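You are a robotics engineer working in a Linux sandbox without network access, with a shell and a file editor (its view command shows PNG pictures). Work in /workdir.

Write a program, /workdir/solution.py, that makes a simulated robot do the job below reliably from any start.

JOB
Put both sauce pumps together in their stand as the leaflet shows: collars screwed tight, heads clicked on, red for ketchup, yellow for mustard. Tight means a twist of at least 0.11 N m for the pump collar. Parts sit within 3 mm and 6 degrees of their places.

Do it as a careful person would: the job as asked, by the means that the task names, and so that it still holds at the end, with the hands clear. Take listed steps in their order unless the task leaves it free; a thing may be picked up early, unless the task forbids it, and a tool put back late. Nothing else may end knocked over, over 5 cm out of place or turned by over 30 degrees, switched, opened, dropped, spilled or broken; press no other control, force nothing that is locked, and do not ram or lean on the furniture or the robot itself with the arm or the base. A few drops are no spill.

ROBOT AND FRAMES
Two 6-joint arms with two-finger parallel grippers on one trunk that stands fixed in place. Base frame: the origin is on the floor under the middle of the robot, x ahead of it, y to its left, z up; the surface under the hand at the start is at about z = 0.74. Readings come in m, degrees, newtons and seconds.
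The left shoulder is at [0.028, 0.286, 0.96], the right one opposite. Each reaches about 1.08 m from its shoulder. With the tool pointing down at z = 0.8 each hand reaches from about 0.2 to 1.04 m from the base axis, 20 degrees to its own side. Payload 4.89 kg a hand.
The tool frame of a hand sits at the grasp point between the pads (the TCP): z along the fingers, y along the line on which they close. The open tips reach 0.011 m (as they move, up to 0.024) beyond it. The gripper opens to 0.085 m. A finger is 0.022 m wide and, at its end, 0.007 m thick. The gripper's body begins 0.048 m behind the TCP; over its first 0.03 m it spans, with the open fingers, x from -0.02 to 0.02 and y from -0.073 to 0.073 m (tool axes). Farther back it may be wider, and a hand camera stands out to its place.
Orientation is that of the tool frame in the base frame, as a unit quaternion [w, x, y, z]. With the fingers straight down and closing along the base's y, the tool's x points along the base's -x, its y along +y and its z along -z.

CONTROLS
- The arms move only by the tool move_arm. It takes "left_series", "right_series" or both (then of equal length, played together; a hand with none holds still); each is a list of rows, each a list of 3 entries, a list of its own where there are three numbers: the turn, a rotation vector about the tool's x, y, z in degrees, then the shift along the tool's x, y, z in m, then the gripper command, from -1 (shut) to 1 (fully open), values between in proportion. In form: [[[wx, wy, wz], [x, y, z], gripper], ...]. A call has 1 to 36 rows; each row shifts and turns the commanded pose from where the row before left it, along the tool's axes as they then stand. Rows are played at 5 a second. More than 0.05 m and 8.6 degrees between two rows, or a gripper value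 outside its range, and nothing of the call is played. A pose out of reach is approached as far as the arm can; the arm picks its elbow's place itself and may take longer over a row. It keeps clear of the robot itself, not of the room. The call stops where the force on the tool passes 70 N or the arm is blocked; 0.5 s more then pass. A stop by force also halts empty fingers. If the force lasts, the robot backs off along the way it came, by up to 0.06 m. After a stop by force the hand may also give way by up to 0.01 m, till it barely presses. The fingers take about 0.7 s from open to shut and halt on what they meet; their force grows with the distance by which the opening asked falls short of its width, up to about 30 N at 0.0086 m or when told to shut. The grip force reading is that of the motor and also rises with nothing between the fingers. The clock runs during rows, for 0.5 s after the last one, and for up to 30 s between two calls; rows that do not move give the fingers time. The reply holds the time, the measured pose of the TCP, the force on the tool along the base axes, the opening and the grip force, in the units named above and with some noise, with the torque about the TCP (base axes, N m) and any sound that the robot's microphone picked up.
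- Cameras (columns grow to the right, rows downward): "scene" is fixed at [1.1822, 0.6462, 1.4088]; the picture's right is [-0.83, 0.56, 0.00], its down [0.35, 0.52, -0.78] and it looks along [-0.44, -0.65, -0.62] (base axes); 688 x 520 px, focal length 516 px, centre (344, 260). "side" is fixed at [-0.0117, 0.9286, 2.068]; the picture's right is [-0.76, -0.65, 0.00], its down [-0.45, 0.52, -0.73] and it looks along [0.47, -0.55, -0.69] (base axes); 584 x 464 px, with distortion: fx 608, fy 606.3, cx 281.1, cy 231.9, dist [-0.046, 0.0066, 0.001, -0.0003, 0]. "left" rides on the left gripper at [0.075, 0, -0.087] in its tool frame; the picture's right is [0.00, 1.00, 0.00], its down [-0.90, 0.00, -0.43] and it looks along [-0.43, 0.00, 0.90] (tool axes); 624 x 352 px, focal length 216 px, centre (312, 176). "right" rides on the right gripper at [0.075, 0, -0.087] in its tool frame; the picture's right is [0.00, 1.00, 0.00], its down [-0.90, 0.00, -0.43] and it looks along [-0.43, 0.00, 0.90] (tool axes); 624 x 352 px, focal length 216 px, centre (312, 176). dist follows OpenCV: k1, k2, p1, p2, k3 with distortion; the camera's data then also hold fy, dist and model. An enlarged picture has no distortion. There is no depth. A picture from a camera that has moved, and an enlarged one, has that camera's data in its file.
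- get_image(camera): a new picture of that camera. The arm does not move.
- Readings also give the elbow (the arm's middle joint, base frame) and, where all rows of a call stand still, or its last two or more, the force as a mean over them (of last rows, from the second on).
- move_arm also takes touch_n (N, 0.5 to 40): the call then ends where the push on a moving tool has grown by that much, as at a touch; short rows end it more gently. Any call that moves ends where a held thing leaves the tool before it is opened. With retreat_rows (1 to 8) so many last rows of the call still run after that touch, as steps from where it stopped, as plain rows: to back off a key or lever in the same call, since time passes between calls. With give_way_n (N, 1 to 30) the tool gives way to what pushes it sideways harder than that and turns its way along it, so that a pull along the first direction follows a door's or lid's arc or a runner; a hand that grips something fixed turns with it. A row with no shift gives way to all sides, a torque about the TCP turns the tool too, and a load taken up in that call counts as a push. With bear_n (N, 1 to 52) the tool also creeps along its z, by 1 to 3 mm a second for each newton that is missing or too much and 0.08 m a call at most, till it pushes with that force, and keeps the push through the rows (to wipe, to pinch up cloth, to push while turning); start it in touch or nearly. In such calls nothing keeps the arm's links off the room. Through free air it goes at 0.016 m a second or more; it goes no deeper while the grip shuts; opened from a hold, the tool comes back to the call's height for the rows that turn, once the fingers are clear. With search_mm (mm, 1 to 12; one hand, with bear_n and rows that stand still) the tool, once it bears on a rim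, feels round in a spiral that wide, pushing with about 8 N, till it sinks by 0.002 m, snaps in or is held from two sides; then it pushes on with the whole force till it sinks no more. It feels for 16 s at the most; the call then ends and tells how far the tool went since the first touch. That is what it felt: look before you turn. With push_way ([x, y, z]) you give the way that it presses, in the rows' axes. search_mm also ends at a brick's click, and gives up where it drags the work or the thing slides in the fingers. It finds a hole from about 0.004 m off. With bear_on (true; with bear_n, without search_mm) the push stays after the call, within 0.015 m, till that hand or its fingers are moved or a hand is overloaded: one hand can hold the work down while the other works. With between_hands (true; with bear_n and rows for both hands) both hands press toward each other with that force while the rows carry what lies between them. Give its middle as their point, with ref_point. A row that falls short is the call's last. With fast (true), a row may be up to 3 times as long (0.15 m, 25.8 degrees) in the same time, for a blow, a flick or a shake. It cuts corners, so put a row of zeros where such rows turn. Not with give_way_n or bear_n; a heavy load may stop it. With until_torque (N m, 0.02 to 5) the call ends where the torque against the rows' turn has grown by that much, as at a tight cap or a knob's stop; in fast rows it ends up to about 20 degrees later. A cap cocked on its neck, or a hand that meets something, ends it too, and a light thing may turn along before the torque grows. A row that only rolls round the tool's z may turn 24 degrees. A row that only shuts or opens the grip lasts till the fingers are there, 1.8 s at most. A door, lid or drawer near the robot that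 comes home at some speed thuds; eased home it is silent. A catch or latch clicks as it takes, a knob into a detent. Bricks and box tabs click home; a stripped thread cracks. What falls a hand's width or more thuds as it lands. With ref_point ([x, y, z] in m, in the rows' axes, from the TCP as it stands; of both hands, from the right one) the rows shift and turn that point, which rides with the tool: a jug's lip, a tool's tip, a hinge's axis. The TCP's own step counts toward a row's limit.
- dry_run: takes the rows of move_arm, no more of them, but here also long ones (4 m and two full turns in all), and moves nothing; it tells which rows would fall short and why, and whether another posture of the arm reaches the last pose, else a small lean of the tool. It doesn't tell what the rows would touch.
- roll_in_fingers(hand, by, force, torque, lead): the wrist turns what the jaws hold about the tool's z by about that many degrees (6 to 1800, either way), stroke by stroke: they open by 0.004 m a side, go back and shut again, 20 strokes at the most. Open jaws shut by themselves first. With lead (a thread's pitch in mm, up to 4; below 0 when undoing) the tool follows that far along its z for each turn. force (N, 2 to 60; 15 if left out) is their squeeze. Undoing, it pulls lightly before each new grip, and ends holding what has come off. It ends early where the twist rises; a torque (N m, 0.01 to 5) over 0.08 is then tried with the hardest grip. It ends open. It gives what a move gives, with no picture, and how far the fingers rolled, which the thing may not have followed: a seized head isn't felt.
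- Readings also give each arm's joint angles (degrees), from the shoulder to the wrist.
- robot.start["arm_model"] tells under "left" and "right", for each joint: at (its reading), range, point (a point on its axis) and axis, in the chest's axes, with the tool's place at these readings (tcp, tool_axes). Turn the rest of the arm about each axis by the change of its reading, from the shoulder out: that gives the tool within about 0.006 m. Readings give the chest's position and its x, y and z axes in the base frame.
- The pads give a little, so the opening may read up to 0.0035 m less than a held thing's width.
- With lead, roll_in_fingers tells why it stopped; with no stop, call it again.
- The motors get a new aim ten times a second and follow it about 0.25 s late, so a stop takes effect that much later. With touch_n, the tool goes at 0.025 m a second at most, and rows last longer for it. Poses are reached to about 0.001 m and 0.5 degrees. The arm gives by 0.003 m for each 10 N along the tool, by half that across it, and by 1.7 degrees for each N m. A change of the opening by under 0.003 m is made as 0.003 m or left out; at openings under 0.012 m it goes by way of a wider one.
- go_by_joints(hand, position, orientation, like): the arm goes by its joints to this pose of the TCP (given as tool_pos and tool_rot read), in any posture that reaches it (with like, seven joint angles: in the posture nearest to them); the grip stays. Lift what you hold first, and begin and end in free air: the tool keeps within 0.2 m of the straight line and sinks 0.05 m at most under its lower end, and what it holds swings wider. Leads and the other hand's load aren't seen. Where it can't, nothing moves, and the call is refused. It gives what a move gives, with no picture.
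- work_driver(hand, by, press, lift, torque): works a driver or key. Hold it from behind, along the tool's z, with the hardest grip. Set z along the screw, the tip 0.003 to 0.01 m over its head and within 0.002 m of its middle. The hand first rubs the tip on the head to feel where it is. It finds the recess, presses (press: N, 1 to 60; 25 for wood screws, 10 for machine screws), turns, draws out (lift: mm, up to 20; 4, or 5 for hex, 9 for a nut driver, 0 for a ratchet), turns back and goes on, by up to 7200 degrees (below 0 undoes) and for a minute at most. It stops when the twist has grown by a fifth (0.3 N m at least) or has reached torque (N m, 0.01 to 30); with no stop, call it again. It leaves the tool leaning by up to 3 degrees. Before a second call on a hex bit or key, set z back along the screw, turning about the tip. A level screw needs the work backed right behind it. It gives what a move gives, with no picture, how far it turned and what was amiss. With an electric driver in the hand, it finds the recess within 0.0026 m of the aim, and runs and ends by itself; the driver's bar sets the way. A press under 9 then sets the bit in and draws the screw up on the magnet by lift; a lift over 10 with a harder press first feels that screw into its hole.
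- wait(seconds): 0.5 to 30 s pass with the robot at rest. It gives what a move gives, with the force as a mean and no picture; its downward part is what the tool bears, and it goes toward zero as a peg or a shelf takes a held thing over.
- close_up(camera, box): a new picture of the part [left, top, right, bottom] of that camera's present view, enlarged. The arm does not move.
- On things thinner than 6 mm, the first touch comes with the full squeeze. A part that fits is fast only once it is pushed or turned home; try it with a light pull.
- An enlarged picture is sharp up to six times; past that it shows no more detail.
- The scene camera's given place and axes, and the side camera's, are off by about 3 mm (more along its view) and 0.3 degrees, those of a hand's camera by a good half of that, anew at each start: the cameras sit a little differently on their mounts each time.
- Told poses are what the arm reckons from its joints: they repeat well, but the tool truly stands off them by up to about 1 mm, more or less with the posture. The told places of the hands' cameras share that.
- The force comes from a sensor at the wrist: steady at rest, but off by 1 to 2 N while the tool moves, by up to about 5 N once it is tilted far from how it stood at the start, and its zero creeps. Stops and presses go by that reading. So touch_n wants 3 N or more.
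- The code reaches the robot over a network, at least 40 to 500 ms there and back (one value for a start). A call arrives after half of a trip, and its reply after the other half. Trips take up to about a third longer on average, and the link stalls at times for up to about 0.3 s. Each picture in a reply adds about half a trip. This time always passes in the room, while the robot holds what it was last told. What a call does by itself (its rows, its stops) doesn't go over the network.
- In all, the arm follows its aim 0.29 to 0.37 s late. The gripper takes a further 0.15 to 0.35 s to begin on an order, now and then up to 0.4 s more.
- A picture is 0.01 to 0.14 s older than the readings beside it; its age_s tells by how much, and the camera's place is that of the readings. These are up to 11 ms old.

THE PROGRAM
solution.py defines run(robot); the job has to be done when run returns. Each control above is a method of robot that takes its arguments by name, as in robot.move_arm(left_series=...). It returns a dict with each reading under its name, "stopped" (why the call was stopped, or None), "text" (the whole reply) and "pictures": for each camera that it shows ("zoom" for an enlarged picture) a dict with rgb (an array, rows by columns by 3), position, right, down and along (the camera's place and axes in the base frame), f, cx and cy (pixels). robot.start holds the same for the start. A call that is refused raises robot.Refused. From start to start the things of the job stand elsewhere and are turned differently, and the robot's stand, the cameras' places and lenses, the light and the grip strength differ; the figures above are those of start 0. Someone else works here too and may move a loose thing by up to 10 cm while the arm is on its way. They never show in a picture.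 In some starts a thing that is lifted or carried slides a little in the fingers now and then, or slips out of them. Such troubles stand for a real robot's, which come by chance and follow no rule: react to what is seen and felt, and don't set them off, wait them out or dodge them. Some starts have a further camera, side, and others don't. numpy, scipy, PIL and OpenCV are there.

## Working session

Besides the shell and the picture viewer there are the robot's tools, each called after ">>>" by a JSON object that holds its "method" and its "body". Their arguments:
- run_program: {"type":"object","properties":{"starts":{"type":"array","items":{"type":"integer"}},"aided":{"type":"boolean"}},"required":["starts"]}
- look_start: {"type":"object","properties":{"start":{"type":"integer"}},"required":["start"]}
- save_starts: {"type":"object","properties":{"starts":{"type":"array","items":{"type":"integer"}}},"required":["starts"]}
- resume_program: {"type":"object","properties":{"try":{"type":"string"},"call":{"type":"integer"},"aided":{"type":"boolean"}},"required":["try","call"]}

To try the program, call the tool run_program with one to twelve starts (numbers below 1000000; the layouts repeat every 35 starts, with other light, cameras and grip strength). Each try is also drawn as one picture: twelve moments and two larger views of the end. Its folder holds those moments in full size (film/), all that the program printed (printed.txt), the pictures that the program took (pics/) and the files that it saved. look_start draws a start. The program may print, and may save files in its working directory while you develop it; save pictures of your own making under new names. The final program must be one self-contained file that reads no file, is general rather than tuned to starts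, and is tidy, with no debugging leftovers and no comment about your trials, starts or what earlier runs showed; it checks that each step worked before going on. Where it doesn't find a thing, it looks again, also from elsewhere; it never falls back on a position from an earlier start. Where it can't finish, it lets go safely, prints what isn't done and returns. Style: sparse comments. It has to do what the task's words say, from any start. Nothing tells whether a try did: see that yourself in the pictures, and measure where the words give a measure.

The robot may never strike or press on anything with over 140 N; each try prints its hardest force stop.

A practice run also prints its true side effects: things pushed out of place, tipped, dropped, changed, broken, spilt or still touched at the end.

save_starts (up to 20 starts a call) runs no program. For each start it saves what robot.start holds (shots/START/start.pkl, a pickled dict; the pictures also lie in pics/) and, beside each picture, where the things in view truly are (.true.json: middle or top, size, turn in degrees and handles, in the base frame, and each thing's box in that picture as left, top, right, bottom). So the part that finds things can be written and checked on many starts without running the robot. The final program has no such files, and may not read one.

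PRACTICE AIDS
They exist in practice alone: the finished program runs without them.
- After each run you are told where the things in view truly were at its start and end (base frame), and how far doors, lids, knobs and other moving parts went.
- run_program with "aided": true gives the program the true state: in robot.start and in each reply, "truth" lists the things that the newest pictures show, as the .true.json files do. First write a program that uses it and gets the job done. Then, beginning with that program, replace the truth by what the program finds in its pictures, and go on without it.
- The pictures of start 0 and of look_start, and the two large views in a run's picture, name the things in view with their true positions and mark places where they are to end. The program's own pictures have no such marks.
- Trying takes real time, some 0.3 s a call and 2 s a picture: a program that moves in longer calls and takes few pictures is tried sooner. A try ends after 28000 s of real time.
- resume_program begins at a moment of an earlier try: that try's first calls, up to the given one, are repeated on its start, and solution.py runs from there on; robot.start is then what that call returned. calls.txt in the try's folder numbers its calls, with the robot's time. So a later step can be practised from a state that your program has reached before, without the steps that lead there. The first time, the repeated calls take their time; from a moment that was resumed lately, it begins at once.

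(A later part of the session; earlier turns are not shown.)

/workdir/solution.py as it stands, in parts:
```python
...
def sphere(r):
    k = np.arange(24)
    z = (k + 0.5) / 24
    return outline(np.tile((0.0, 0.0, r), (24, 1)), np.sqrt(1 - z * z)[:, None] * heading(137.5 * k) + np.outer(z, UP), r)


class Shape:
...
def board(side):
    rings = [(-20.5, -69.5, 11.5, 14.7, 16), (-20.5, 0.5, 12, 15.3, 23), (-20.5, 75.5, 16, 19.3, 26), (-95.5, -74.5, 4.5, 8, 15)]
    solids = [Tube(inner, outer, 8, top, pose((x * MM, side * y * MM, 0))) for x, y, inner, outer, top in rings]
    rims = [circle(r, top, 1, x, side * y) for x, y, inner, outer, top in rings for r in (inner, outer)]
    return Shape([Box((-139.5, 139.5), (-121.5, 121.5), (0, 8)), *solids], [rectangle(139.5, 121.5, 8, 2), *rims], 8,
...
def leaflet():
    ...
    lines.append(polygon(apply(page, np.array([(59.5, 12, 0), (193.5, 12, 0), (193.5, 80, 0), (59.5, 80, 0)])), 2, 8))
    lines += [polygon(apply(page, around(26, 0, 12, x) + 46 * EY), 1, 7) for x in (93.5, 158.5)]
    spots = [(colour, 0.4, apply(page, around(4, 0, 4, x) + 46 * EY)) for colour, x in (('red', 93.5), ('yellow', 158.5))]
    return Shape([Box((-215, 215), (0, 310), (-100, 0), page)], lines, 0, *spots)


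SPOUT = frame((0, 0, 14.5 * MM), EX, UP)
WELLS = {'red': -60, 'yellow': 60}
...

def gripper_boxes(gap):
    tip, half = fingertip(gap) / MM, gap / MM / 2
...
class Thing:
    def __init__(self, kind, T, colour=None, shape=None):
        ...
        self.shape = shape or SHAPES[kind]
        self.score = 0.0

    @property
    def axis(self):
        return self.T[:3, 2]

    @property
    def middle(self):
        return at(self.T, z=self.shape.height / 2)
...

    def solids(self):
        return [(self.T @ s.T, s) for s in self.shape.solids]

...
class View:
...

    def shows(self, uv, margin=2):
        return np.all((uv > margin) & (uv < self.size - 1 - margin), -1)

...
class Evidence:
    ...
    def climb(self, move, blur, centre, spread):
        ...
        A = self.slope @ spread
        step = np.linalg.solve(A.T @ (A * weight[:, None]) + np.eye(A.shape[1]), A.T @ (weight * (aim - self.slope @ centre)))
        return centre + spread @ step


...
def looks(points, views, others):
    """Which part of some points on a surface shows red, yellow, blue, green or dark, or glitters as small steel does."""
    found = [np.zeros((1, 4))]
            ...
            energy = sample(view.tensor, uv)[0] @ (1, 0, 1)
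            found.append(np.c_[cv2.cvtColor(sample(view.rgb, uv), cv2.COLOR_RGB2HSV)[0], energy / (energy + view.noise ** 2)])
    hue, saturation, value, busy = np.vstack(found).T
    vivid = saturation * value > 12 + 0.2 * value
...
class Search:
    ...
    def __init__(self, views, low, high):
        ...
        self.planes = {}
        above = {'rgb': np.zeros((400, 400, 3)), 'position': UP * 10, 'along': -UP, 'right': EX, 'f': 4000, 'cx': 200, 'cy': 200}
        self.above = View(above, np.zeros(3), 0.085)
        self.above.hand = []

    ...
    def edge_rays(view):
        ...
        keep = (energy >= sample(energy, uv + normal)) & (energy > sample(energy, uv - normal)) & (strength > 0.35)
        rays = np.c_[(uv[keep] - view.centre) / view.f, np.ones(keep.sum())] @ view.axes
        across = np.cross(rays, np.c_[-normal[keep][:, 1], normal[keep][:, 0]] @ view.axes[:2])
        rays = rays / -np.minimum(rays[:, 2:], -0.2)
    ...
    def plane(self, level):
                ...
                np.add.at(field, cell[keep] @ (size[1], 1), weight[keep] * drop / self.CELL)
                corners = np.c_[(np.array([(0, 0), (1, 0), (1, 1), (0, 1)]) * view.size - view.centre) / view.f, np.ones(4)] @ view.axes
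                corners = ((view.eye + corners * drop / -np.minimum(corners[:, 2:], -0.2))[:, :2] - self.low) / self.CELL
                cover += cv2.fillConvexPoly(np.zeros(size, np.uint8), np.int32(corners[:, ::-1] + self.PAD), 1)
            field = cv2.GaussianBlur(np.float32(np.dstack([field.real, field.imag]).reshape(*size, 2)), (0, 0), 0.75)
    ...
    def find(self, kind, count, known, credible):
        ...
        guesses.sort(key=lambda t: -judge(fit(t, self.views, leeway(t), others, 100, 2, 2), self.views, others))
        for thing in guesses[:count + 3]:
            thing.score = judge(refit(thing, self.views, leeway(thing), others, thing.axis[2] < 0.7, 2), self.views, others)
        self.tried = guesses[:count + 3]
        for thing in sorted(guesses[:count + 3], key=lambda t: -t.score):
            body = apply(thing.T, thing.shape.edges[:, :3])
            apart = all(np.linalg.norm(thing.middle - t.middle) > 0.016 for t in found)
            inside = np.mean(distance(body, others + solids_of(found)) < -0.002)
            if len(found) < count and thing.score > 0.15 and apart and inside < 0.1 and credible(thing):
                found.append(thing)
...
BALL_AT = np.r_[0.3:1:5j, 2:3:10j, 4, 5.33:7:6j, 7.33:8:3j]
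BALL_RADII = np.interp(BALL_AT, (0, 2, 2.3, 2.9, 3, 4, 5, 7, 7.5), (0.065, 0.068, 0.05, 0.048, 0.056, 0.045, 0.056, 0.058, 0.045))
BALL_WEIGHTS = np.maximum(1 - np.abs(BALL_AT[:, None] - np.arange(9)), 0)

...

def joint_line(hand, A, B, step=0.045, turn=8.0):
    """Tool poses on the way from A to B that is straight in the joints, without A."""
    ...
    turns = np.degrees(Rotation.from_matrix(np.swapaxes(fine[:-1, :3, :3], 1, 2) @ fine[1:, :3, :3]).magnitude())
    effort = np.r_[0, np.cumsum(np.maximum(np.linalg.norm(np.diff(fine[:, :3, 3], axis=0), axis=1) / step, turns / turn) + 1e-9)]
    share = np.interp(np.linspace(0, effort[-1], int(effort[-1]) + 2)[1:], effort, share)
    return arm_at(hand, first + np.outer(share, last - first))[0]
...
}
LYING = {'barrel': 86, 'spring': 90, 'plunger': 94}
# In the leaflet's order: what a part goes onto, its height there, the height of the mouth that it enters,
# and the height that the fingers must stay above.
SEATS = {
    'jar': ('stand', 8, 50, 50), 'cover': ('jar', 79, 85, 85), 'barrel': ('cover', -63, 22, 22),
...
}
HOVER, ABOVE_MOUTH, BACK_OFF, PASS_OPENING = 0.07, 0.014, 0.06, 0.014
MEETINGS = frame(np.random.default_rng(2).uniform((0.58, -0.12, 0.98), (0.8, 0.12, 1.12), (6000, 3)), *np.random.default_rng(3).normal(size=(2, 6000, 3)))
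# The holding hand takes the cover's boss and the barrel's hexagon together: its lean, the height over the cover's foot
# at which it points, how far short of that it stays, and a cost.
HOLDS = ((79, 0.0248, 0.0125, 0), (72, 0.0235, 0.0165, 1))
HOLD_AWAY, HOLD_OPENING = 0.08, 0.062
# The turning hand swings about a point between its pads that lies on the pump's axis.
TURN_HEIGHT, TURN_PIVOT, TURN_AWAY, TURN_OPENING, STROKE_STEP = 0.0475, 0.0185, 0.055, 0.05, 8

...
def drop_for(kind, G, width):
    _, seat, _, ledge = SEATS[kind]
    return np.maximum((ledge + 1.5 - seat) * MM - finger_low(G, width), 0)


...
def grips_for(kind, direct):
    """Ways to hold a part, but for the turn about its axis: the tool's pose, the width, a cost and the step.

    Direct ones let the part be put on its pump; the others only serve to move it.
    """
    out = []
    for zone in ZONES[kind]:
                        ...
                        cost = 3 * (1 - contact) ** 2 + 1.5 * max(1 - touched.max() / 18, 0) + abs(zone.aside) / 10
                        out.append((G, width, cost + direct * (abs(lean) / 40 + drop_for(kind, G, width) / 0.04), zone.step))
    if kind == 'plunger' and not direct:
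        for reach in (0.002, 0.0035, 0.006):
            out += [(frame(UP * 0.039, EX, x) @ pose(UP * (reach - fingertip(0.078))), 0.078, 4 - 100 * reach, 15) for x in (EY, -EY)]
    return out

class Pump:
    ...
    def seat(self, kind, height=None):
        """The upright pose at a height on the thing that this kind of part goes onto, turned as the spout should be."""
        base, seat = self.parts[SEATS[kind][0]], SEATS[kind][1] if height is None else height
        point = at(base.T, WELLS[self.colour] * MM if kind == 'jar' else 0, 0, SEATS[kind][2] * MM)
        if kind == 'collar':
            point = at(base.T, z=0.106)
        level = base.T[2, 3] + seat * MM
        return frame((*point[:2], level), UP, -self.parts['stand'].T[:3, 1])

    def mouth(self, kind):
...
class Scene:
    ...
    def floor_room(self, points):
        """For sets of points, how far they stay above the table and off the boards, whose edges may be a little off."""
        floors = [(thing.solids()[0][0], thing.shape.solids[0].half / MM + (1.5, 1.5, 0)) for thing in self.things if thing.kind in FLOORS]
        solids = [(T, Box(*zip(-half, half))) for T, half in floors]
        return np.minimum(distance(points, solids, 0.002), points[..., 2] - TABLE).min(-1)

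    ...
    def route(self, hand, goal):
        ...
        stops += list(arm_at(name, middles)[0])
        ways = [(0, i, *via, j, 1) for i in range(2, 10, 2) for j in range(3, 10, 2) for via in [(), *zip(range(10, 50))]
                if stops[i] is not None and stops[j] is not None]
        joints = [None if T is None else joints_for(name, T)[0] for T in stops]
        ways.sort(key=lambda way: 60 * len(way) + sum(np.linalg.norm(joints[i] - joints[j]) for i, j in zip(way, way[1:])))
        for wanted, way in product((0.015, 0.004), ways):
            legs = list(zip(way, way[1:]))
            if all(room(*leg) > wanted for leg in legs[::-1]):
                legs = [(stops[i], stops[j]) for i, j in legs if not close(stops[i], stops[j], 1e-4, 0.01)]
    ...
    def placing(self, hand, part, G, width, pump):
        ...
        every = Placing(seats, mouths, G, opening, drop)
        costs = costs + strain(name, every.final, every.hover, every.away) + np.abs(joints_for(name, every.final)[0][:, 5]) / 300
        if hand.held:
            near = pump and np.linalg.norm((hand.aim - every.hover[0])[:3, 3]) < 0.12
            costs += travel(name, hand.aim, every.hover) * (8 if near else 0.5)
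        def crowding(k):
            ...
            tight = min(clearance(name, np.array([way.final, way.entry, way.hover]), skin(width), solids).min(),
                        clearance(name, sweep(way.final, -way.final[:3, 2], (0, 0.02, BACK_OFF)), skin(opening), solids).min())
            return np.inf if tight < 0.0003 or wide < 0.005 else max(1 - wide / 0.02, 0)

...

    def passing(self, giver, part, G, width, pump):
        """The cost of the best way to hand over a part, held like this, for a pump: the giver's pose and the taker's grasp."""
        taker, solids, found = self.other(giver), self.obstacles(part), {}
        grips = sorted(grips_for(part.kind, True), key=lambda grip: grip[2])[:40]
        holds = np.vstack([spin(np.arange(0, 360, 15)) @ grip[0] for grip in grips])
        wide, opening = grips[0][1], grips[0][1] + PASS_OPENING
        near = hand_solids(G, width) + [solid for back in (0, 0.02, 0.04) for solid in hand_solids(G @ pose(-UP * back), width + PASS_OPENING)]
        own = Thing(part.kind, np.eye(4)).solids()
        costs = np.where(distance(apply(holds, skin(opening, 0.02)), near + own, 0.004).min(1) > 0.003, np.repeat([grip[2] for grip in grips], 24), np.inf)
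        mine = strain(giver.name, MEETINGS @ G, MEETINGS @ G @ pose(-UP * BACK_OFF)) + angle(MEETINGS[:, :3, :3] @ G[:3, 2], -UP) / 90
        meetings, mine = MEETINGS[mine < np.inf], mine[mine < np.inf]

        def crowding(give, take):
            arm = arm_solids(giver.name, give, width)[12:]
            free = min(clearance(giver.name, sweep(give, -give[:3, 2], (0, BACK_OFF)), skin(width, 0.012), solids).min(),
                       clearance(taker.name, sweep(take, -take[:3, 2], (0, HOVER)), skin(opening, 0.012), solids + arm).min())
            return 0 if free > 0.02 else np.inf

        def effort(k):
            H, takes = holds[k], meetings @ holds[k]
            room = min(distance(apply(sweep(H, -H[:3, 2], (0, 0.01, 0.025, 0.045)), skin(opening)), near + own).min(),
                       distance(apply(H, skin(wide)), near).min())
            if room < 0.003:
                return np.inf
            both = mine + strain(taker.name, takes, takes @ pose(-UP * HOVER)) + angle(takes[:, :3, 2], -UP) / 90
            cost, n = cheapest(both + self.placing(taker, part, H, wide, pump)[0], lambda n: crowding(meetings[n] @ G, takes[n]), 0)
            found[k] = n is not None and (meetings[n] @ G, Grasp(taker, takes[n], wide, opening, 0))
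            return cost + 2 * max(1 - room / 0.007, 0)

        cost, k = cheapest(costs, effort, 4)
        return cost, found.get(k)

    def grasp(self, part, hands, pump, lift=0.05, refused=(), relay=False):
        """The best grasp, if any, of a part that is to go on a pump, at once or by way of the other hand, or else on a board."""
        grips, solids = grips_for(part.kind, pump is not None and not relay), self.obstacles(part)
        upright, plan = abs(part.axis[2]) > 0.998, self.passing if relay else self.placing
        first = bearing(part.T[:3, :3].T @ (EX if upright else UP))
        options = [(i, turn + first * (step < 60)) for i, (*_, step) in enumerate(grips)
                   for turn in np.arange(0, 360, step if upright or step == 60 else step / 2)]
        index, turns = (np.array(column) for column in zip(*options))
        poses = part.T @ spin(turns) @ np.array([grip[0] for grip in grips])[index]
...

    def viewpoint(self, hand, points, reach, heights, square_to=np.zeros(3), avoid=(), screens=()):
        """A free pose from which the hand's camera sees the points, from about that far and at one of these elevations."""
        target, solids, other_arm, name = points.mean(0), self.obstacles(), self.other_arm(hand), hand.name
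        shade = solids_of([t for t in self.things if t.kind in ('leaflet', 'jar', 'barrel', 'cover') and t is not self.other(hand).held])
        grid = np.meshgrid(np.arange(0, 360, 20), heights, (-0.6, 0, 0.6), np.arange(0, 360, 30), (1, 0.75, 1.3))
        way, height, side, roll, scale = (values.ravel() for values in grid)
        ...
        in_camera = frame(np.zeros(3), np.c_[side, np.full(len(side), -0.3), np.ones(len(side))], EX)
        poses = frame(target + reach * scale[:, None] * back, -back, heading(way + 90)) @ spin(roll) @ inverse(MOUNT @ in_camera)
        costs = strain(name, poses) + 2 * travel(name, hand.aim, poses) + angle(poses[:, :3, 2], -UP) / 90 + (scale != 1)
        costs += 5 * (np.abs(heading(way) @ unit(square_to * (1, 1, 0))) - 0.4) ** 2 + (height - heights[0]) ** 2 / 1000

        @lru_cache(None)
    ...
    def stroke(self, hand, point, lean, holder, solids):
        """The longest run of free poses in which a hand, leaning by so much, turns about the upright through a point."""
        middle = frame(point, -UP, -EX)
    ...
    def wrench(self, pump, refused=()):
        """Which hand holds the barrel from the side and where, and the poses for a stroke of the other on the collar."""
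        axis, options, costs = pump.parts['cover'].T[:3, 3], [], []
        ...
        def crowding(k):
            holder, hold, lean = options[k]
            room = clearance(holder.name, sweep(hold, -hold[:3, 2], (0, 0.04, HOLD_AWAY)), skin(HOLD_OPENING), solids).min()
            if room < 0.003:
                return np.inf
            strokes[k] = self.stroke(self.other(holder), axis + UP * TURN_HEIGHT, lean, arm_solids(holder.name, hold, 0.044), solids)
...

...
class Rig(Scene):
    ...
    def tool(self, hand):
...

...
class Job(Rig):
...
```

View /workdir/runs/004_start0/leaf.png

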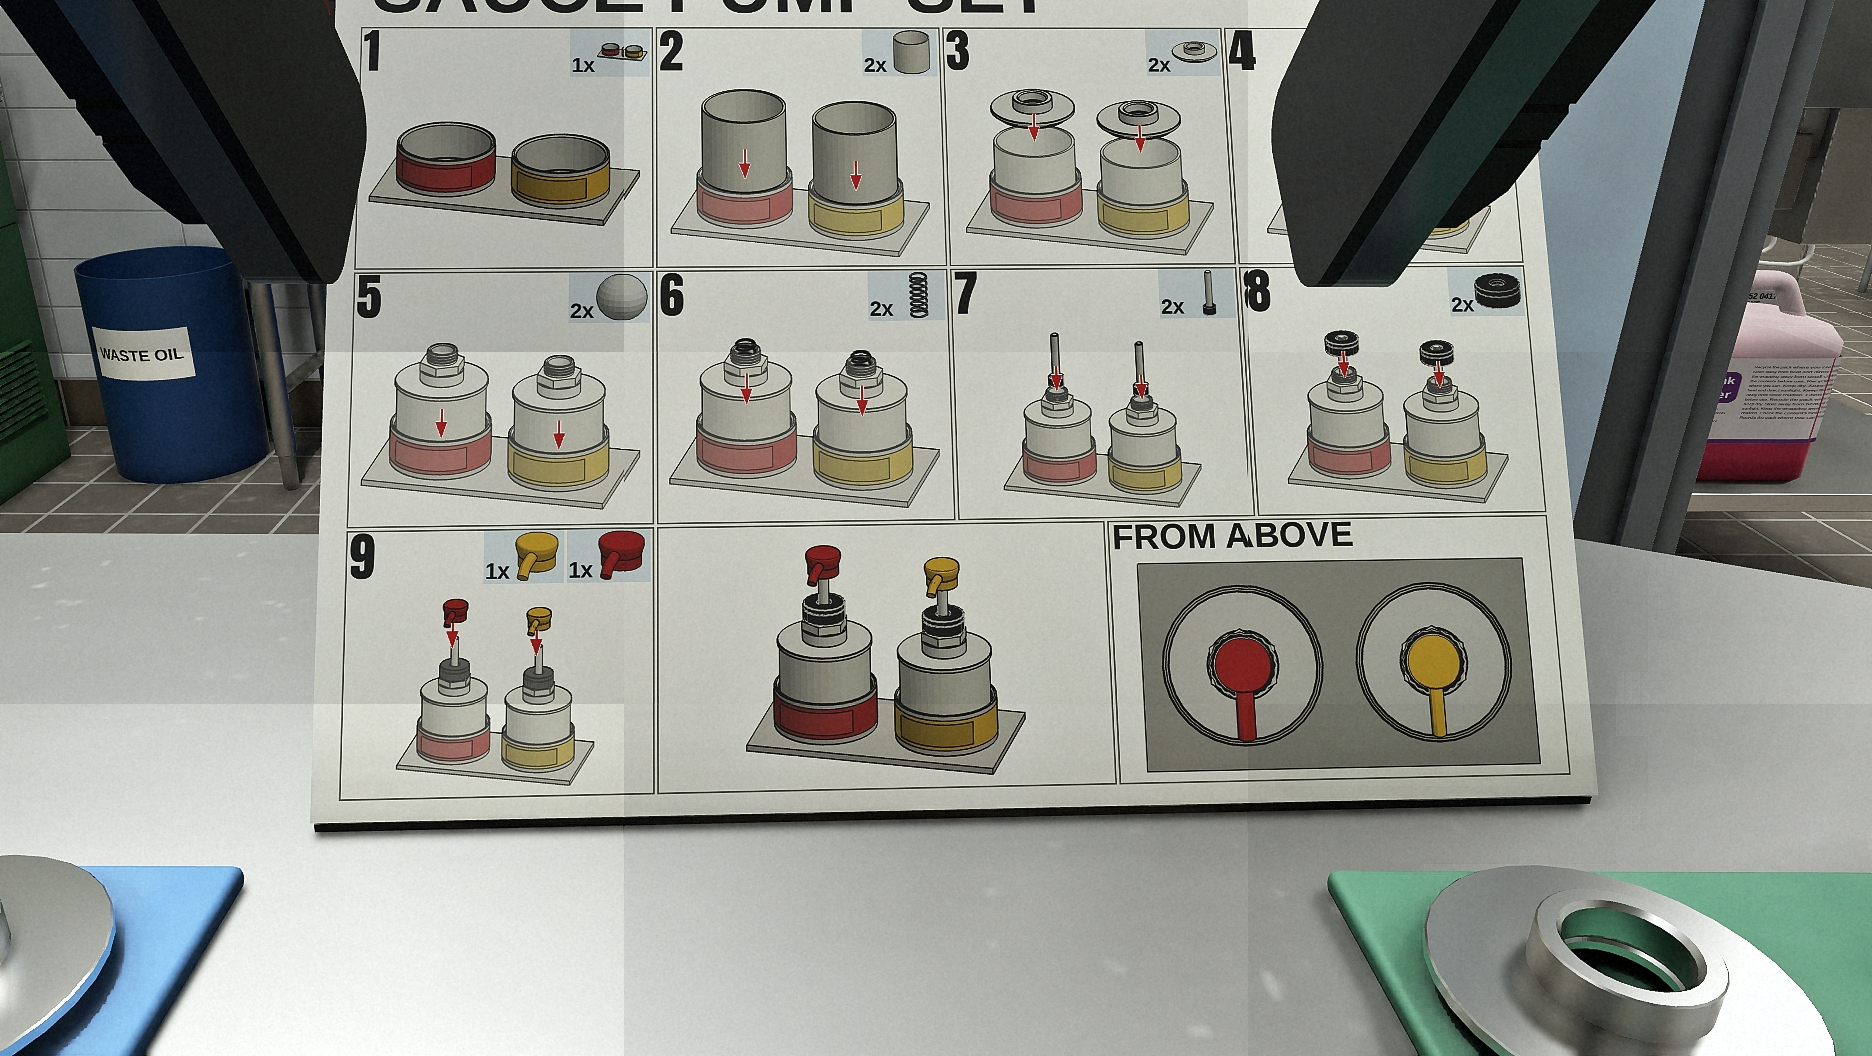

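```bash
cd /workdir; cat > /tmp/tidy1.py <<'EOF'
exec(open('/workdir/dev/ed.py').read())
# ---- shapes
sub('c_shapes', """    z = (k + 0.5) / 24
    return outline(np.tile((0.0, 0.0, r), (24, 1)), np.sqrt(1 - z * z)[:, None] * heading(137.5 * k) + np.outer(z, UP), r)
""", """    z = (k + 0.5) / 24
    tangents = np.sqrt(1 - z * z)[:, None] * heading(137.5 * k) + np.outer(z, UP)
    return outline(np.tile((0.0, 0.0, r), (24, 1)), tangents, r)
""")
sub('c_shapes', """    rings = [(-20.5, -69.5, 11.5, 14.7, 16), (-20.5, 0.5, 12, 15.3, 23), (-20.5, 75.5, 16, 19.3, 26), (-95.5, -74.5, 4.5, 8, 15)]
""", """    rings = [(-20.5, -69.5, 11.5, 14.7, 16), (-20.5, 0.5, 12, 15.3, 23), (-20.5, 75.5, 16, 19.3, 26),
             (-95.5, -74.5, 4.5, 8, 15)]
""")
sub('c_shapes', """    spots = [(colour, 0.4, apply(page, around(4, 0, 4, x) + 46 * EY)) for colour, x in (('red', 93.5), ('yellow', 158.5))]
""", """    spots = [(colour, 0.4, apply(page, around(4, 0, 4, x) + 46 * EY)) for colour, x in pumps.items()]
""")
sub('c_shapes', """    lines += [polygon(apply(page, around(26, 0, 12, x) + 46 * EY), 1, 7) for x in (93.5, 158.5)]
""", """    pumps = {'red': 93.5, 'yellow': 158.5}
    lines += [polygon(apply(page, around(26, 0, 12, x) + 46 * EY), 1, 7) for x in pumps.values()]
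""")
between('c_shapes', "SPOUT = frame(", "def gripper_boxes", '''def stand():
    wells = WELLS.values()
    solids = [Tube(inner, 49.4, 8, top, pose((x * MM, 0, 0)))
              for x in wells for inner, top in ((0, 42), (45.3, 47.7), (47.3, 50))]
    sides = [stroke((x, 0, 15), (x, 0, 43), 49.5) for x in wells]
    rims = [circle(r, z, 1, x)
            for x in wells for r, z in ((45.3, 47.7), (47.3, 50), (48.9, 50), (49.5, 44.3), (49.5, 14.1))]
    bands = [(colour, 0.1, around(49.9, 26, 24, x), around(49.9, 33, 24, x)) for colour, x in WELLS.items()]
    return Shape([Box((-122, 122), (-64, 64), (0, 8)), *solids], [rectangle(121.4, 63.3, 7.7, 1.5), *sides, *rims], 50,
                 *bands)


SPOUT = frame((0, 0, 14.5 * MM), EX, UP)
WELLS = {'red': -60, 'yellow': 60}
SHAPES = {
    'jar': Shape(
        [Tube(40.5, 44, 0, 85), Tube(0, 44, 0, 3)],
        [circle(44, 85), circle(40.5, 85), circle(44, 1, 0.5), circle(40.5, 3, 0.3), wall(44, 2, 84, 0.7)], 85),
    'cover': Shape(
        [Tube(37, 40, 0, 6), Tube(14.8, 46, 6, 10), Tube(14.8, 21.5, 10, 22)],
        [circle(45.85, 10), circle(45.9, 6.4, 0.5), circle(21.4, 22), circle(21.5, 10.4, 0.7), circle(16.5, 22),
         wall(21.45, 11, 21, 0.5), circle(39.7, 0, 0.5), circle(37, 0, 0.3), circle(15, 6)], 22),
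    'barrel': Shape(
        [Tube(0, 14.3, 0, 85), Tube(11, 14.3, 94, 106),
         *(Box((-19.5, 19.5), (-11.25, 11.25), (85, 94), spin(way)) for way in (0, 60, 120))],
        [circle(14, 106), circle(12.25, 106), circle(14.3, 1, 0.7), circle(14.3, 24, 0.3), wall(14.3, 2, 84, 0.8),
         wall(14.5, 95, 105, 0.5), polygon(hexagon(94)), polygon(hexagon(85), 0.7),
         *(stroke(a, b, 0, 0.7) for a, b in zip(hexagon(85), hexagon(94)))], 106),
    'ball': Shape(
        [Tube(0, 7, 2, 14)], [sphere(8), circle(5.8, 11, 2)], 16, ('glitter', 1, around(5, 8), around(2, 8, 3))),
    'spring': Shape(
        [Tube(8.4, 10, 0, 50)], [coil()], 50, ('glitter', 1, *(around(7, z, 4) for z in range(1, 50, 6)))),
    'plunger': Shape(
        [Tube(0, 10.5, 0, 14), Tube(0, 5, 14, 78)],
        [circle(10.5, 14), circle(10.5, 1), wall(10.5, 2, 13), wall(5, 15, 76), circle(5, 77), circle(4, 78)], 78,
        ('dark', 0.4, around(10.5, 7), around(8, 14))),
    'collar': Shape(
        [Tube(15, 19.5, 0, 12), Tube(5.7, 19.5, 12, 17)],
        [circle(19.6, 17), circle(19.7, 11.8), circle(19.6, 0), wall(19.8, 1, 16), circle(7.2, 17), circle(15.2, 0),
         circle(7.2, 12), circle(5.8, 13.5)], 17,
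        ('dark', 0.4, around(13, 17), around(19.5, 8), around(17.3, 0))),
    'head': Shape(
        [Tube(0, 15, 0, 14), Tube(0, 16.9, 14, 22), Tube(0, 4.25, 15, 44, SPOUT)],
        [outline(around(15.4, 20.5, 40), heading(np.arange(40) * 9 + 90), 1.5), circle(15, 0), circle(6, 0, 2),
         wall(15, 1, 10), wall((15, 16.9), 10, 20), stroke((17, 0, 14.5), (34, 0, 14.5), 4.25, 1.5),
         stroke((35, 0, 14), (43, 0, 8.5), 4.25, 1.5)], 22,
        ('red yellow', 0.5, around(10, 22), around(15, 6), around(10, 0), [(x, 0, 18.7) for x in (22, 27, 32)])),
    'stand': stand(), 'left board': board(1), 'right board': board(-1), 'leaflet': leaflet(),
}


''')
sub('c_shapes', """        self.score = 0.0
""", """        self.score = self.seen = 0.0
""")
# ---- seeing
sub('d_see', """        step = np.linalg.solve(A.T @ (A * weight[:, None]) + np.eye(A.shape[1]), A.T @ (weight * (aim - self.slope @ centre)))
        return centre + spread @ step
""", """        normal = A.T @ (A * weight[:, None]) + np.eye(A.shape[1])
        return centre + spread @ np.linalg.solve(normal, A.T @ (weight * (aim - self.slope @ centre)))
""")
# ---- finding
sub('e_find', '''"""Which part of some points on a surface shows red, yellow, blue, green or dark, or glitters as small steel does."""''',
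    '''"""The share of some points on a surface that shows each colour, is dark, or glitters as small steel does."""''')
sub('e_find', """            found.append(np.c_[cv2.cvtColor(sample(view.rgb, uv), cv2.COLOR_RGB2HSV)[0], energy / (energy + view.noise ** 2)])
""", """            hsv = cv2.cvtColor(sample(view.rgb, uv), cv2.COLOR_RGB2HSV)[0]
            found.append(np.c_[hsv, energy / (energy + view.noise ** 2)])
""")
sub('e_find', """        above = {'rgb': np.zeros((400, 400, 3)), 'position': UP * 10, 'along': -UP, 'right': EX, 'f': 4000, 'cx': 200, 'cy': 200}
        self.above = View(above, np.zeros(3), 0.085)
""", """        above = dict(rgb=np.zeros((400, 400, 3)), position=UP * 10, along=-UP, right=EX, f=4000, cx=200, cy=200)
        self.above = View(above, np.zeros(3), OPEN)
""")
sub('e_find', """                corners = np.c_[(np.array([(0, 0), (1, 0), (1, 1), (0, 1)]) * view.size - view.centre) / view.f, np.ones(4)] @ view.axes
                corners = ((view.eye + corners * drop / -np.minimum(corners[:, 2:], -0.2))[:, :2] - self.low) / self.CELL
""", """                corners = view.rays(np.array([(0, 0), (1, 0), (1, 1), (0, 1)]) * view.size)
                corners = view.eye + corners * drop / -np.minimum(corners[:, 2:], -0.2)
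                corners = (corners[:, :2] - self.low) / self.CELL
""")
sub('e_find', """        rays = np.c_[(uv[keep] - view.centre) / view.f, np.ones(keep.sum())] @ view.axes
""", """        rays = view.rays(uv[keep])
""")
sub('d_see', """    def shows(self, uv, margin=2):
""", """    def rays(self, uv):
        return np.c_[(uv - self.centre) / self.f, np.ones(len(uv))] @ self.axes

    def shows(self, uv, margin=2):
""")
sub('e_find', """        for thing in guesses[:count + 3]:
            thing.score = judge(refit(thing, self.views, leeway(thing), others, thing.axis[2] < 0.7, 2), self.views, others)
        self.tried = guesses[:count + 3]
        for thing in sorted(guesses[:count + 3], key=lambda t: -t.score):
            body = apply(thing.T, thing.shape.edges[:, :3])
            apart = all(np.linalg.norm(thing.middle - t.middle) > 0.016 for t in found)
            inside = np.mean(distance(body, others + solids_of(found)) < -0.002)
""", """        guesses = guesses[:count + 3]
        for thing in guesses:
            refit(thing, self.views, leeway(thing), others, not thing.upright, 2)
            thing.score = judge(thing, self.views, others)
        self.tried = guesses
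        for thing in sorted(guesses, key=lambda t: -t.score):
            points = apply(thing.T, thing.shape.edges[:, :3])
            apart = all(np.linalg.norm(thing.middle - t.middle) > 0.016 for t in found)
            inside = np.mean(distance(points, others + solids_of(found)) < -0.002)
""")
sub('c_shapes', """    def solids(self):
        return [(self.T @ s.T""", """    @property
    def upright(self):
        return self.axis[2] >= 0.7

    def solids(self):
        return [(self.T @ s.T""")
# ---- planning
sub('f_plan', """BALL_RADII = np.interp(BALL_AT, (0, 2, 2.3, 2.9, 3, 4, 5, 7, 7.5), (0.065, 0.068, 0.05, 0.048, 0.056, 0.045, 0.056, 0.058, 0.045))
""", """BALL_RADII = np.interp(BALL_AT, (0, 2, 2.3, 2.9, 3, 4, 5, 7, 7.5), (65, 68, 50, 48, 56, 45, 56, 58, 45)) * MM
""")
sub('f_plan', """    effort = np.r_[0, np.cumsum(np.maximum(np.linalg.norm(np.diff(fine[:, :3, 3], axis=0), axis=1) / step, turns / turn) + 1e-9)]
""", """    shifts = np.linalg.norm(np.diff(fine[:, :3, 3], axis=0), axis=1)
    effort = np.r_[0, np.cumsum(np.maximum(shifts / step, turns / turn) + 1e-9)]
""")
sub('f_plan', """MEETINGS = frame(np.random.default_rng(2).uniform((0.58, -0.12, 0.98), (0.8, 0.12, 1.12), (6000, 3)), *np.random.default_rng(3).normal(size=(2, 6000, 3)))
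""", """# Poses between the arms in which a part may be handed over.
MEETINGS = frame(np.random.default_rng(2).uniform((0.58, -0.12, 0.98), (0.8, 0.12, 1.12), (6000, 3)),
                 *np.random.default_rng(3).normal(size=(2, 6000, 3)))
""")
sub('f_plan', """                        out.append((G, width, cost + direct * (abs(lean) / 40 + drop_for(kind, G, width) / 0.04), zone.step))
""", """                        if direct:
                            cost += abs(lean) / 40 + drop_for(kind, G, width) / 0.04
                        out.append(Grip(G, width, cost, zone.step))
""")
sub('f_plan', """        for reach in (0.002, 0.0035, 0.006):
            out += [(frame(UP * 0.039, EX, x) @ pose(UP * (reach - fingertip(0.078))), 0.078, 4 - 100 * reach, 15) for x in (EY, -EY)]
""", """        for reach, x in product((0.002, 0.0035, 0.006), (EY, -EY)):
            by_its_ends = frame(UP * 0.039, EX, x) @ pose(UP * (reach - fingertip(0.078)))
            out.append(Grip(by_its_ends, 0.078, 4 - 100 * reach, 15))
""")
sub('f_plan', """LYING = {'barrel'""", """Grip = namedtuple('Grip', 'G width cost step')
LYING = {'barrel'""")
sub('f_plan', '''    """Ways to hold a part, but for the turn about its axis: the tool's pose, the width, a cost and the step.

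    Direct ones let the part be put on its pump; the others only serve to move it.
    """
''', '''    """Ways to hold a part, but for the turn about its axis. Only direct ones let it be put on its pump."""
''')
sub('f_plan', """        floors = [(thing.solids()[0][0], thing.shape.solids[0].half / MM + (1.5, 1.5, 0)) for thing in self.things if thing.kind in FLOORS]
        solids = [(T, Box(*zip(-half, half))) for T, half in floors]
""", """        solids = []
        for T, plate in (thing.solids()[0] for thing in self.things if thing.kind in FLOORS):
            half = plate.half / MM + (1.5, 1.5, 0)
            solids.append((T, Box(*zip(-half, half))))
""")
sub('f_plan', """        ways = [(0, i, *via, j, 1) for i in range(2, 10, 2) for j in range(3, 10, 2) for via in [(), *zip(range(10, 50))]
                if stops[i] is not None and stops[j] is not None]
        joints = [None if T is None else joints_for(name, T)[0] for T in stops]
        ways.sort(key=lambda way: 60 * len(way) + sum(np.linalg.norm(joints[i] - joints[j]) for i, j in zip(way, way[1:])))
        for wanted, way in product((0.015, 0.004), ways):
            legs = list(zip(way, way[1:]))
            if all(""", """        ways = [(0, i, *via, j, 1) for i, j, via in product(range(2, 10, 2), range(3, 10, 2), [(), *zip(range(10, 50))])
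                if stops[i] is not None and stops[j] is not None]
        ways = [list(zip(way, way[1:])) for way in ways]
        joints = [None if T is None else joints_for(name, T)[0] for T in stops]
        ways.sort(key=lambda legs: sum(60 + np.linalg.norm(joints[i] - joints[j]) for i, j in legs))
        for wanted, legs in product((0.015, 0.004), ways):
            if all(""")
sub('f_plan', """        costs = costs + strain(name, every.final, every.hover, every.away) + np.abs(joints_for(name, every.final)[0][:, 5]) / 300
""", """        costs = costs + strain(name, every.final, every.hover, every.away)
        costs += np.abs(joints_for(name, every.final)[0][:, 5]) / 300
""")
sub('f_plan', """                        clearance(name, sweep(way.final, -way.final[:3, 2], (0, 0.02, BACK_OFF)), skin(opening), solids).min())
""", """                        clearance(name, drawn_back(way.final, 0, 0.02, BACK_OFF), skin(opening), solids).min())
""")
sub('f_plan', """def joint_line(""", """def drawn_back(T, *steps):
    return sweep(T, -T[:3, 2], steps)


def joint_line(""")
between('f_plan', "    def passing(", "    def viewpoint(", '''    def passing(self, giver, part, G, width, pump):
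        """The cost of the best way to hand over a part, held like this, and the giver's pose and the taker's grasp."""
        taker, solids, found = self.other(giver), self.obstacles(part), {}
        grips = sorted(grips_for(part.kind, True), key=lambda grip: grip.cost)[:40]
        options = np.vstack([spin(np.arange(0, 360, 15)) @ grip.G for grip in grips])
        wide, opening = grips[0].width, grips[0].width + PASS_OPENING
        near = hand_solids(G, width)
        near += [solid for T in drawn_back(G, 0, 0.02, 0.04) for solid in hand_solids(T, width + PASS_OPENING)]
        own = Thing(part.kind, np.eye(4)).solids()
        fits = distance(apply(options, skin(opening, 0.02)), near + own, 0.004).min(1) > 0.003
        costs = np.where(fits, np.repeat([grip.cost for grip in grips], 24), np.inf)
        gives = MEETINGS @ G
        mine = strain(giver.name, gives, gives @ pose(-UP * BACK_OFF)) + angle(gives[:, :3, 2], -UP) / 90
        meetings, mine = MEETINGS[mine < np.inf], mine[mine < np.inf]

        def crowding(give, take):
            arm = arm_solids(giver.name, give, width)[12:]
            free = min(clearance(giver.name, drawn_back(give, 0, BACK_OFF), skin(width, 0.012), solids).min(),
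                       clearance(taker.name, drawn_back(take, 0, HOVER), skin(opening, 0.012), solids + arm).min())
            return 0 if free > 0.02 else np.inf

        def effort(k):
            H, takes = options[k], meetings @ options[k]
            room = min(distance(apply(drawn_back(H, 0, 0.01, 0.025, 0.045), skin(opening)), near + own).min(),
                       distance(apply(H, skin(wide)), near).min())
            if room < 0.003:
                return np.inf
            both = mine + strain(taker.name, takes, takes @ pose(-UP * HOVER)) + angle(takes[:, :3, 2], -UP) / 90
            both += self.placing(taker, part, H, wide, pump)[0]
            cost, n = cheapest(both, lambda n: crowding(meetings[n] @ G, takes[n]), 0)
            if n is not None:
                found[k] = meetings[n] @ G, Grasp(taker, takes[n], wide, opening, 0)
            return cost + 2 * max(1 - room / 0.007, 0)

        cost, k = cheapest(costs, effort, 4)
        return cost, found.get(k)

    def roughly_free(self, poses, width, solids):
        """A quick first test of which of many grasps keep the fingers off the floors and off other things."""
        free = np.zeros(len(poses), bool)
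        for first in range(0, len(poses), 2000):
            some = first + np.flatnonzero(self.floor_room(apply(poses[first:first + 2000], skin(width, 1))) > 0.0013)
            if len(some):
                fingers = apply(poses[some], skin(min(width + 0.008, OPEN), 0.03))
                free[some] = distance(fingers, solids, 0.002).min(1) > 0
        return free

    def grasp(self, part, hands, pump, lift=0.05, refused=(), relay=False):
        """The best grasp, if any, of a part that is to go on a pump (by way of the other hand, in a relay) or a board."""
        grips, solids = grips_for(part.kind, pump is not None and not relay), self.obstacles(part)
        plumb, plan = abs(part.axis[2]) > 0.998, self.passing if relay else self.placing
        first = bearing(part.T[:3, :3].T @ (EX if plumb else UP))
        options = [(i, turn + first * (grip.step < 60)) for i, grip in enumerate(grips)
                   for turn in np.arange(0, 360, grip.step if plumb or grip.step == 60 else grip.step / 2)]
        index, turns = (np.array(column) for column in zip(*options))
        in_part, widths, costs, _ = (np.array(column)[index] for column in zip(*grips))
        poses = part.T @ spin(turns) @ in_part
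        slant = angle(poses[:, :3, 2], -UP)
        costs = np.where(slant < 90, costs + slant / 60 + 10 * np.maximum(slant / 50 - 1, 0), np.inf)
        for width in set(widths):
            some = np.flatnonzero((widths == width) & (costs < np.inf))
            costs[some[~self.roughly_free(poses[some], width, solids)]] = np.inf
        keep = np.flatnonzero(costs < np.inf)
        options, hovers = list(product(hands, keep)), poses[keep] @ pose(-UP * HOVER)
        totals = [costs[keep] + strain(hand.name, poses[keep], hovers, shifted(poses[keep], UP * lift))
                  + 0.8 * np.clip(0.5 - 4 * SIDE[hand.name] * part.T[1, 3], 0, 3)
                  + travel(hand.name, hand.aim, hovers) * (1 if len(hands) > 1 else 6) for hand in hands]
        onward, found = {}, {}

        def crowding(n):
            hand, k = options[n]
            T, width, key = poses[k], widths[k], (hand.name, index[k], turns[k] if part.kind == 'head' else 0)
            if onward.get(key) == np.inf or any(close(T, R, 0.01, 12) for R in refused):
                return np.inf
            if distance(apply(T, skin(width + 0.002)), part.solids()).min() < -0.0005:
                return np.inf
            way_in, best = drawn_back(T, 0, 0.01, 0.022, 0.035, 0.05, HOVER), np.inf
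            for opening in np.minimum(width + np.array([0.016, 0.008]), OPEN):
                off_floor = self.floor_room(apply(T, np.vstack([skin(width, 0.004), skin(opening, 0.004)]))) > 0.0013
                if off_floor and distance(apply(way_in, skin(opening)), part.solids()).min() > 0.002:
                    room = clearance(hand.name, way_in, skin(opening), solids).min()
                    cost = 2.5 * max(1 - room / 0.006, 0) + 0.5 * (opening < width + 0.01)
                    if room > 0 and cost < best:
                        best, found[n] = cost, Grasp(hand, T, width, opening, lift)
                    if best < 0.5:
                        break
            way_up = sweep(T, UP, np.linspace(0, lift, 5))
            if best == np.inf or clearance(hand.name, way_up, skin(width), solids).min() < 0:
                return np.inf
            if key not in onward:
                onward[key] = plan(hand, part, inverse(part.T) @ T, width, pump)[0]
            return best + onward[key]

        return found.get(cheapest(np.concatenate(totals), crowding, 10 if relay else 60)[1])

''')
sub('f_plan', '''"""The best grasp, if any, of a part that is to go on a pump (by way of the other hand, in a relay) or a board."""''',
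    '''"""The best grasp, if any, for taking a part to a pump (in a relay, by way of the other hand) or to a board."""''')
sub('f_plan', '''"""A free pose from which the hand's camera sees the points, from about that far and at one of these elevations."""''',
    '''"""A free pose from which the hand's camera sees the points, from about that far and at such an elevation."""''')
sub('f_plan', """        shade = solids_of([t for t in self.things if t.kind in ('leaflet', 'jar', 'barrel', 'cover') and t is not self.other(hand).held])
""", """        shade = solids_of([thing for thing in self.things
                           if thing.kind in ('leaflet', 'jar', 'barrel', 'cover') and thing is not self.other(hand).held])
""".replace("""[thing for thing in self.things
                           if thing.kind in ('leaflet', 'jar', 'barrel', 'cover') and thing is not self.other(hand).held]""", """[thing for thing in self.things if thing.kind in BULKY and thing is not self.other(hand).held]"""))
sub('f_plan', """LYING = {'barrel'""", """BULKY = ('leaflet', 'jar', 'barrel', 'cover')
LYING = {'barrel'""")
sub('f_plan', """        poses = frame(target + reach * scale[:, None] * back, -back, heading(way + 90)) @ spin(roll) @ inverse(MOUNT @ in_camera)
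        costs = strain(name, poses) + 2 * travel(name, hand.aim, poses) + angle(poses[:, :3, 2], -UP) / 90 + (scale != 1)
        costs += 5 * (np.abs(heading(way) @ unit(square_to * (1, 1, 0))) - 0.4) ** 2 + (height - heights[0]) ** 2 / 1000
""", """        sights = frame(target + reach * scale[:, None] * back, -back, heading(way + 90))
        poses = sights @ spin(roll) @ inverse(MOUNT @ in_camera)
        costs = strain(name, poses) + 2 * travel(name, hand.aim, poses) + angle(poses[:, :3, 2], -UP) / 90
        costs += 5 * (np.abs(heading(way) @ unit(square_to * (1, 1, 0))) - 0.4) ** 2
        costs += (scale != 1) + (height - heights[0]) ** 2 / 1000
""")
sub('f_plan', '''"""The longest run of free poses in which a hand, leaning by so much, turns about the upright through a point."""''',
    '''"""The longest run of free poses in which a leaning hand turns about the upright through a point."""''')
sub('f_plan', '''"""Which hand holds the barrel from the side and where, and the poses for a stroke of the other on the collar."""''',
    '''"""Which hand holds the barrel from the side and where, and the poses for the other's stroke on the collar."""''')
sub('f_plan', """            room = clearance(holder.name, sweep(hold, -hold[:3, 2], (0, 0.04, HOLD_AWAY)), skin(HOLD_OPENING), solids).min()
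""", """            room = clearance(holder.name, drawn_back(hold, 0, 0.04, HOLD_AWAY), skin(HOLD_OPENING), solids).min()
""")
sub('f_plan', """            strokes[k] = self.stroke(self.other(holder), axis + UP * TURN_HEIGHT, lean, arm_solids(holder.name, hold, 0.044), solids)
""", """            holding = arm_solids(holder.name, hold, HOLD_WIDTH)
            strokes[k] = self.stroke(self.other(holder), axis + UP * TURN_HEIGHT, lean, holding, solids)
""")
sub('f_plan', "HOLD_AWAY, HOLD_OPENING = 0.08, 0.062", "HOLD_AWAY, HOLD_OPENING, HOLD_WIDTH = 0.08, 0.062, 0.044")
sub('f_plan', "TURN_HEIGHT, TURN_PIVOT, TURN_AWAY, TURN_OPENING, STROKE_STEP = 0.0475, 0.0185, 0.055, 0.05, 8",
    "TURN_HEIGHT, TURN_PIVOT, TURN_AWAY, TURN_OPENING, TURN_WIDTH, STROKE_STEP = 0.0475, 0.0185, 0.055, 0.05, 0.039, 8")
sub('f_plan', """        base, seat = self.parts[SEATS[kind][0]], SEATS[kind][1] if height is None else height
        point = at(base.T, WELLS[self.colour] * MM if kind == 'jar' else 0, 0, SEATS[kind][2] * MM)
        if kind == 'collar':
            point = at(base.T, z=0.106)
        level = base.T[2, 3] + seat * MM
""", """        seat = SEATS[kind]
        base = self.parts[seat.base]
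        point = at(base.T, WELLS[self.colour] * MM if kind == 'jar' else 0, 0, seat.mouth * MM)
        if kind == 'collar':
            point = at(base.T, z=base.shape.height)
        level = base.T[2, 3] + (seat.height if height is None else height) * MM
""")
sub('f_plan', """        if kind == 'collar':
            return shifted(self.seat(kind), at(self.parts['plunger'].T, z=0.078) - self.seat(kind)[:3, 3])
        return self.seat(kind, SEATS[kind][2])
""", """        if kind == 'collar':
            plunger = self.parts['plunger']
            return shifted(self.seat(kind), at(plunger.T, z=plunger.shape.height) - at(self.seat(kind)))
        return self.seat(kind, SEATS[kind].mouth)
""")
between('f_plan', "SEATS = {", "HOVER, ABOVE_MOUTH", """Seat = namedtuple('Seat', 'base height mouth ledge')
SEATS = {
    'jar': Seat('stand', 8, 50, 50),
    'cover': Seat('jar', 79, 85, 85),
    'barrel': Seat('cover', -63, 22, 22),
    'ball': Seat('barrel', 5, 106, 106),
    'spring': Seat('barrel', 23, 106, 106),
    'plunger': Seat('barrel', 73, 106, 106),
    'collar': Seat('barrel', 100.5, 151, 94),
    'head': Seat('plunger', 67, 78, 40),
}
""")
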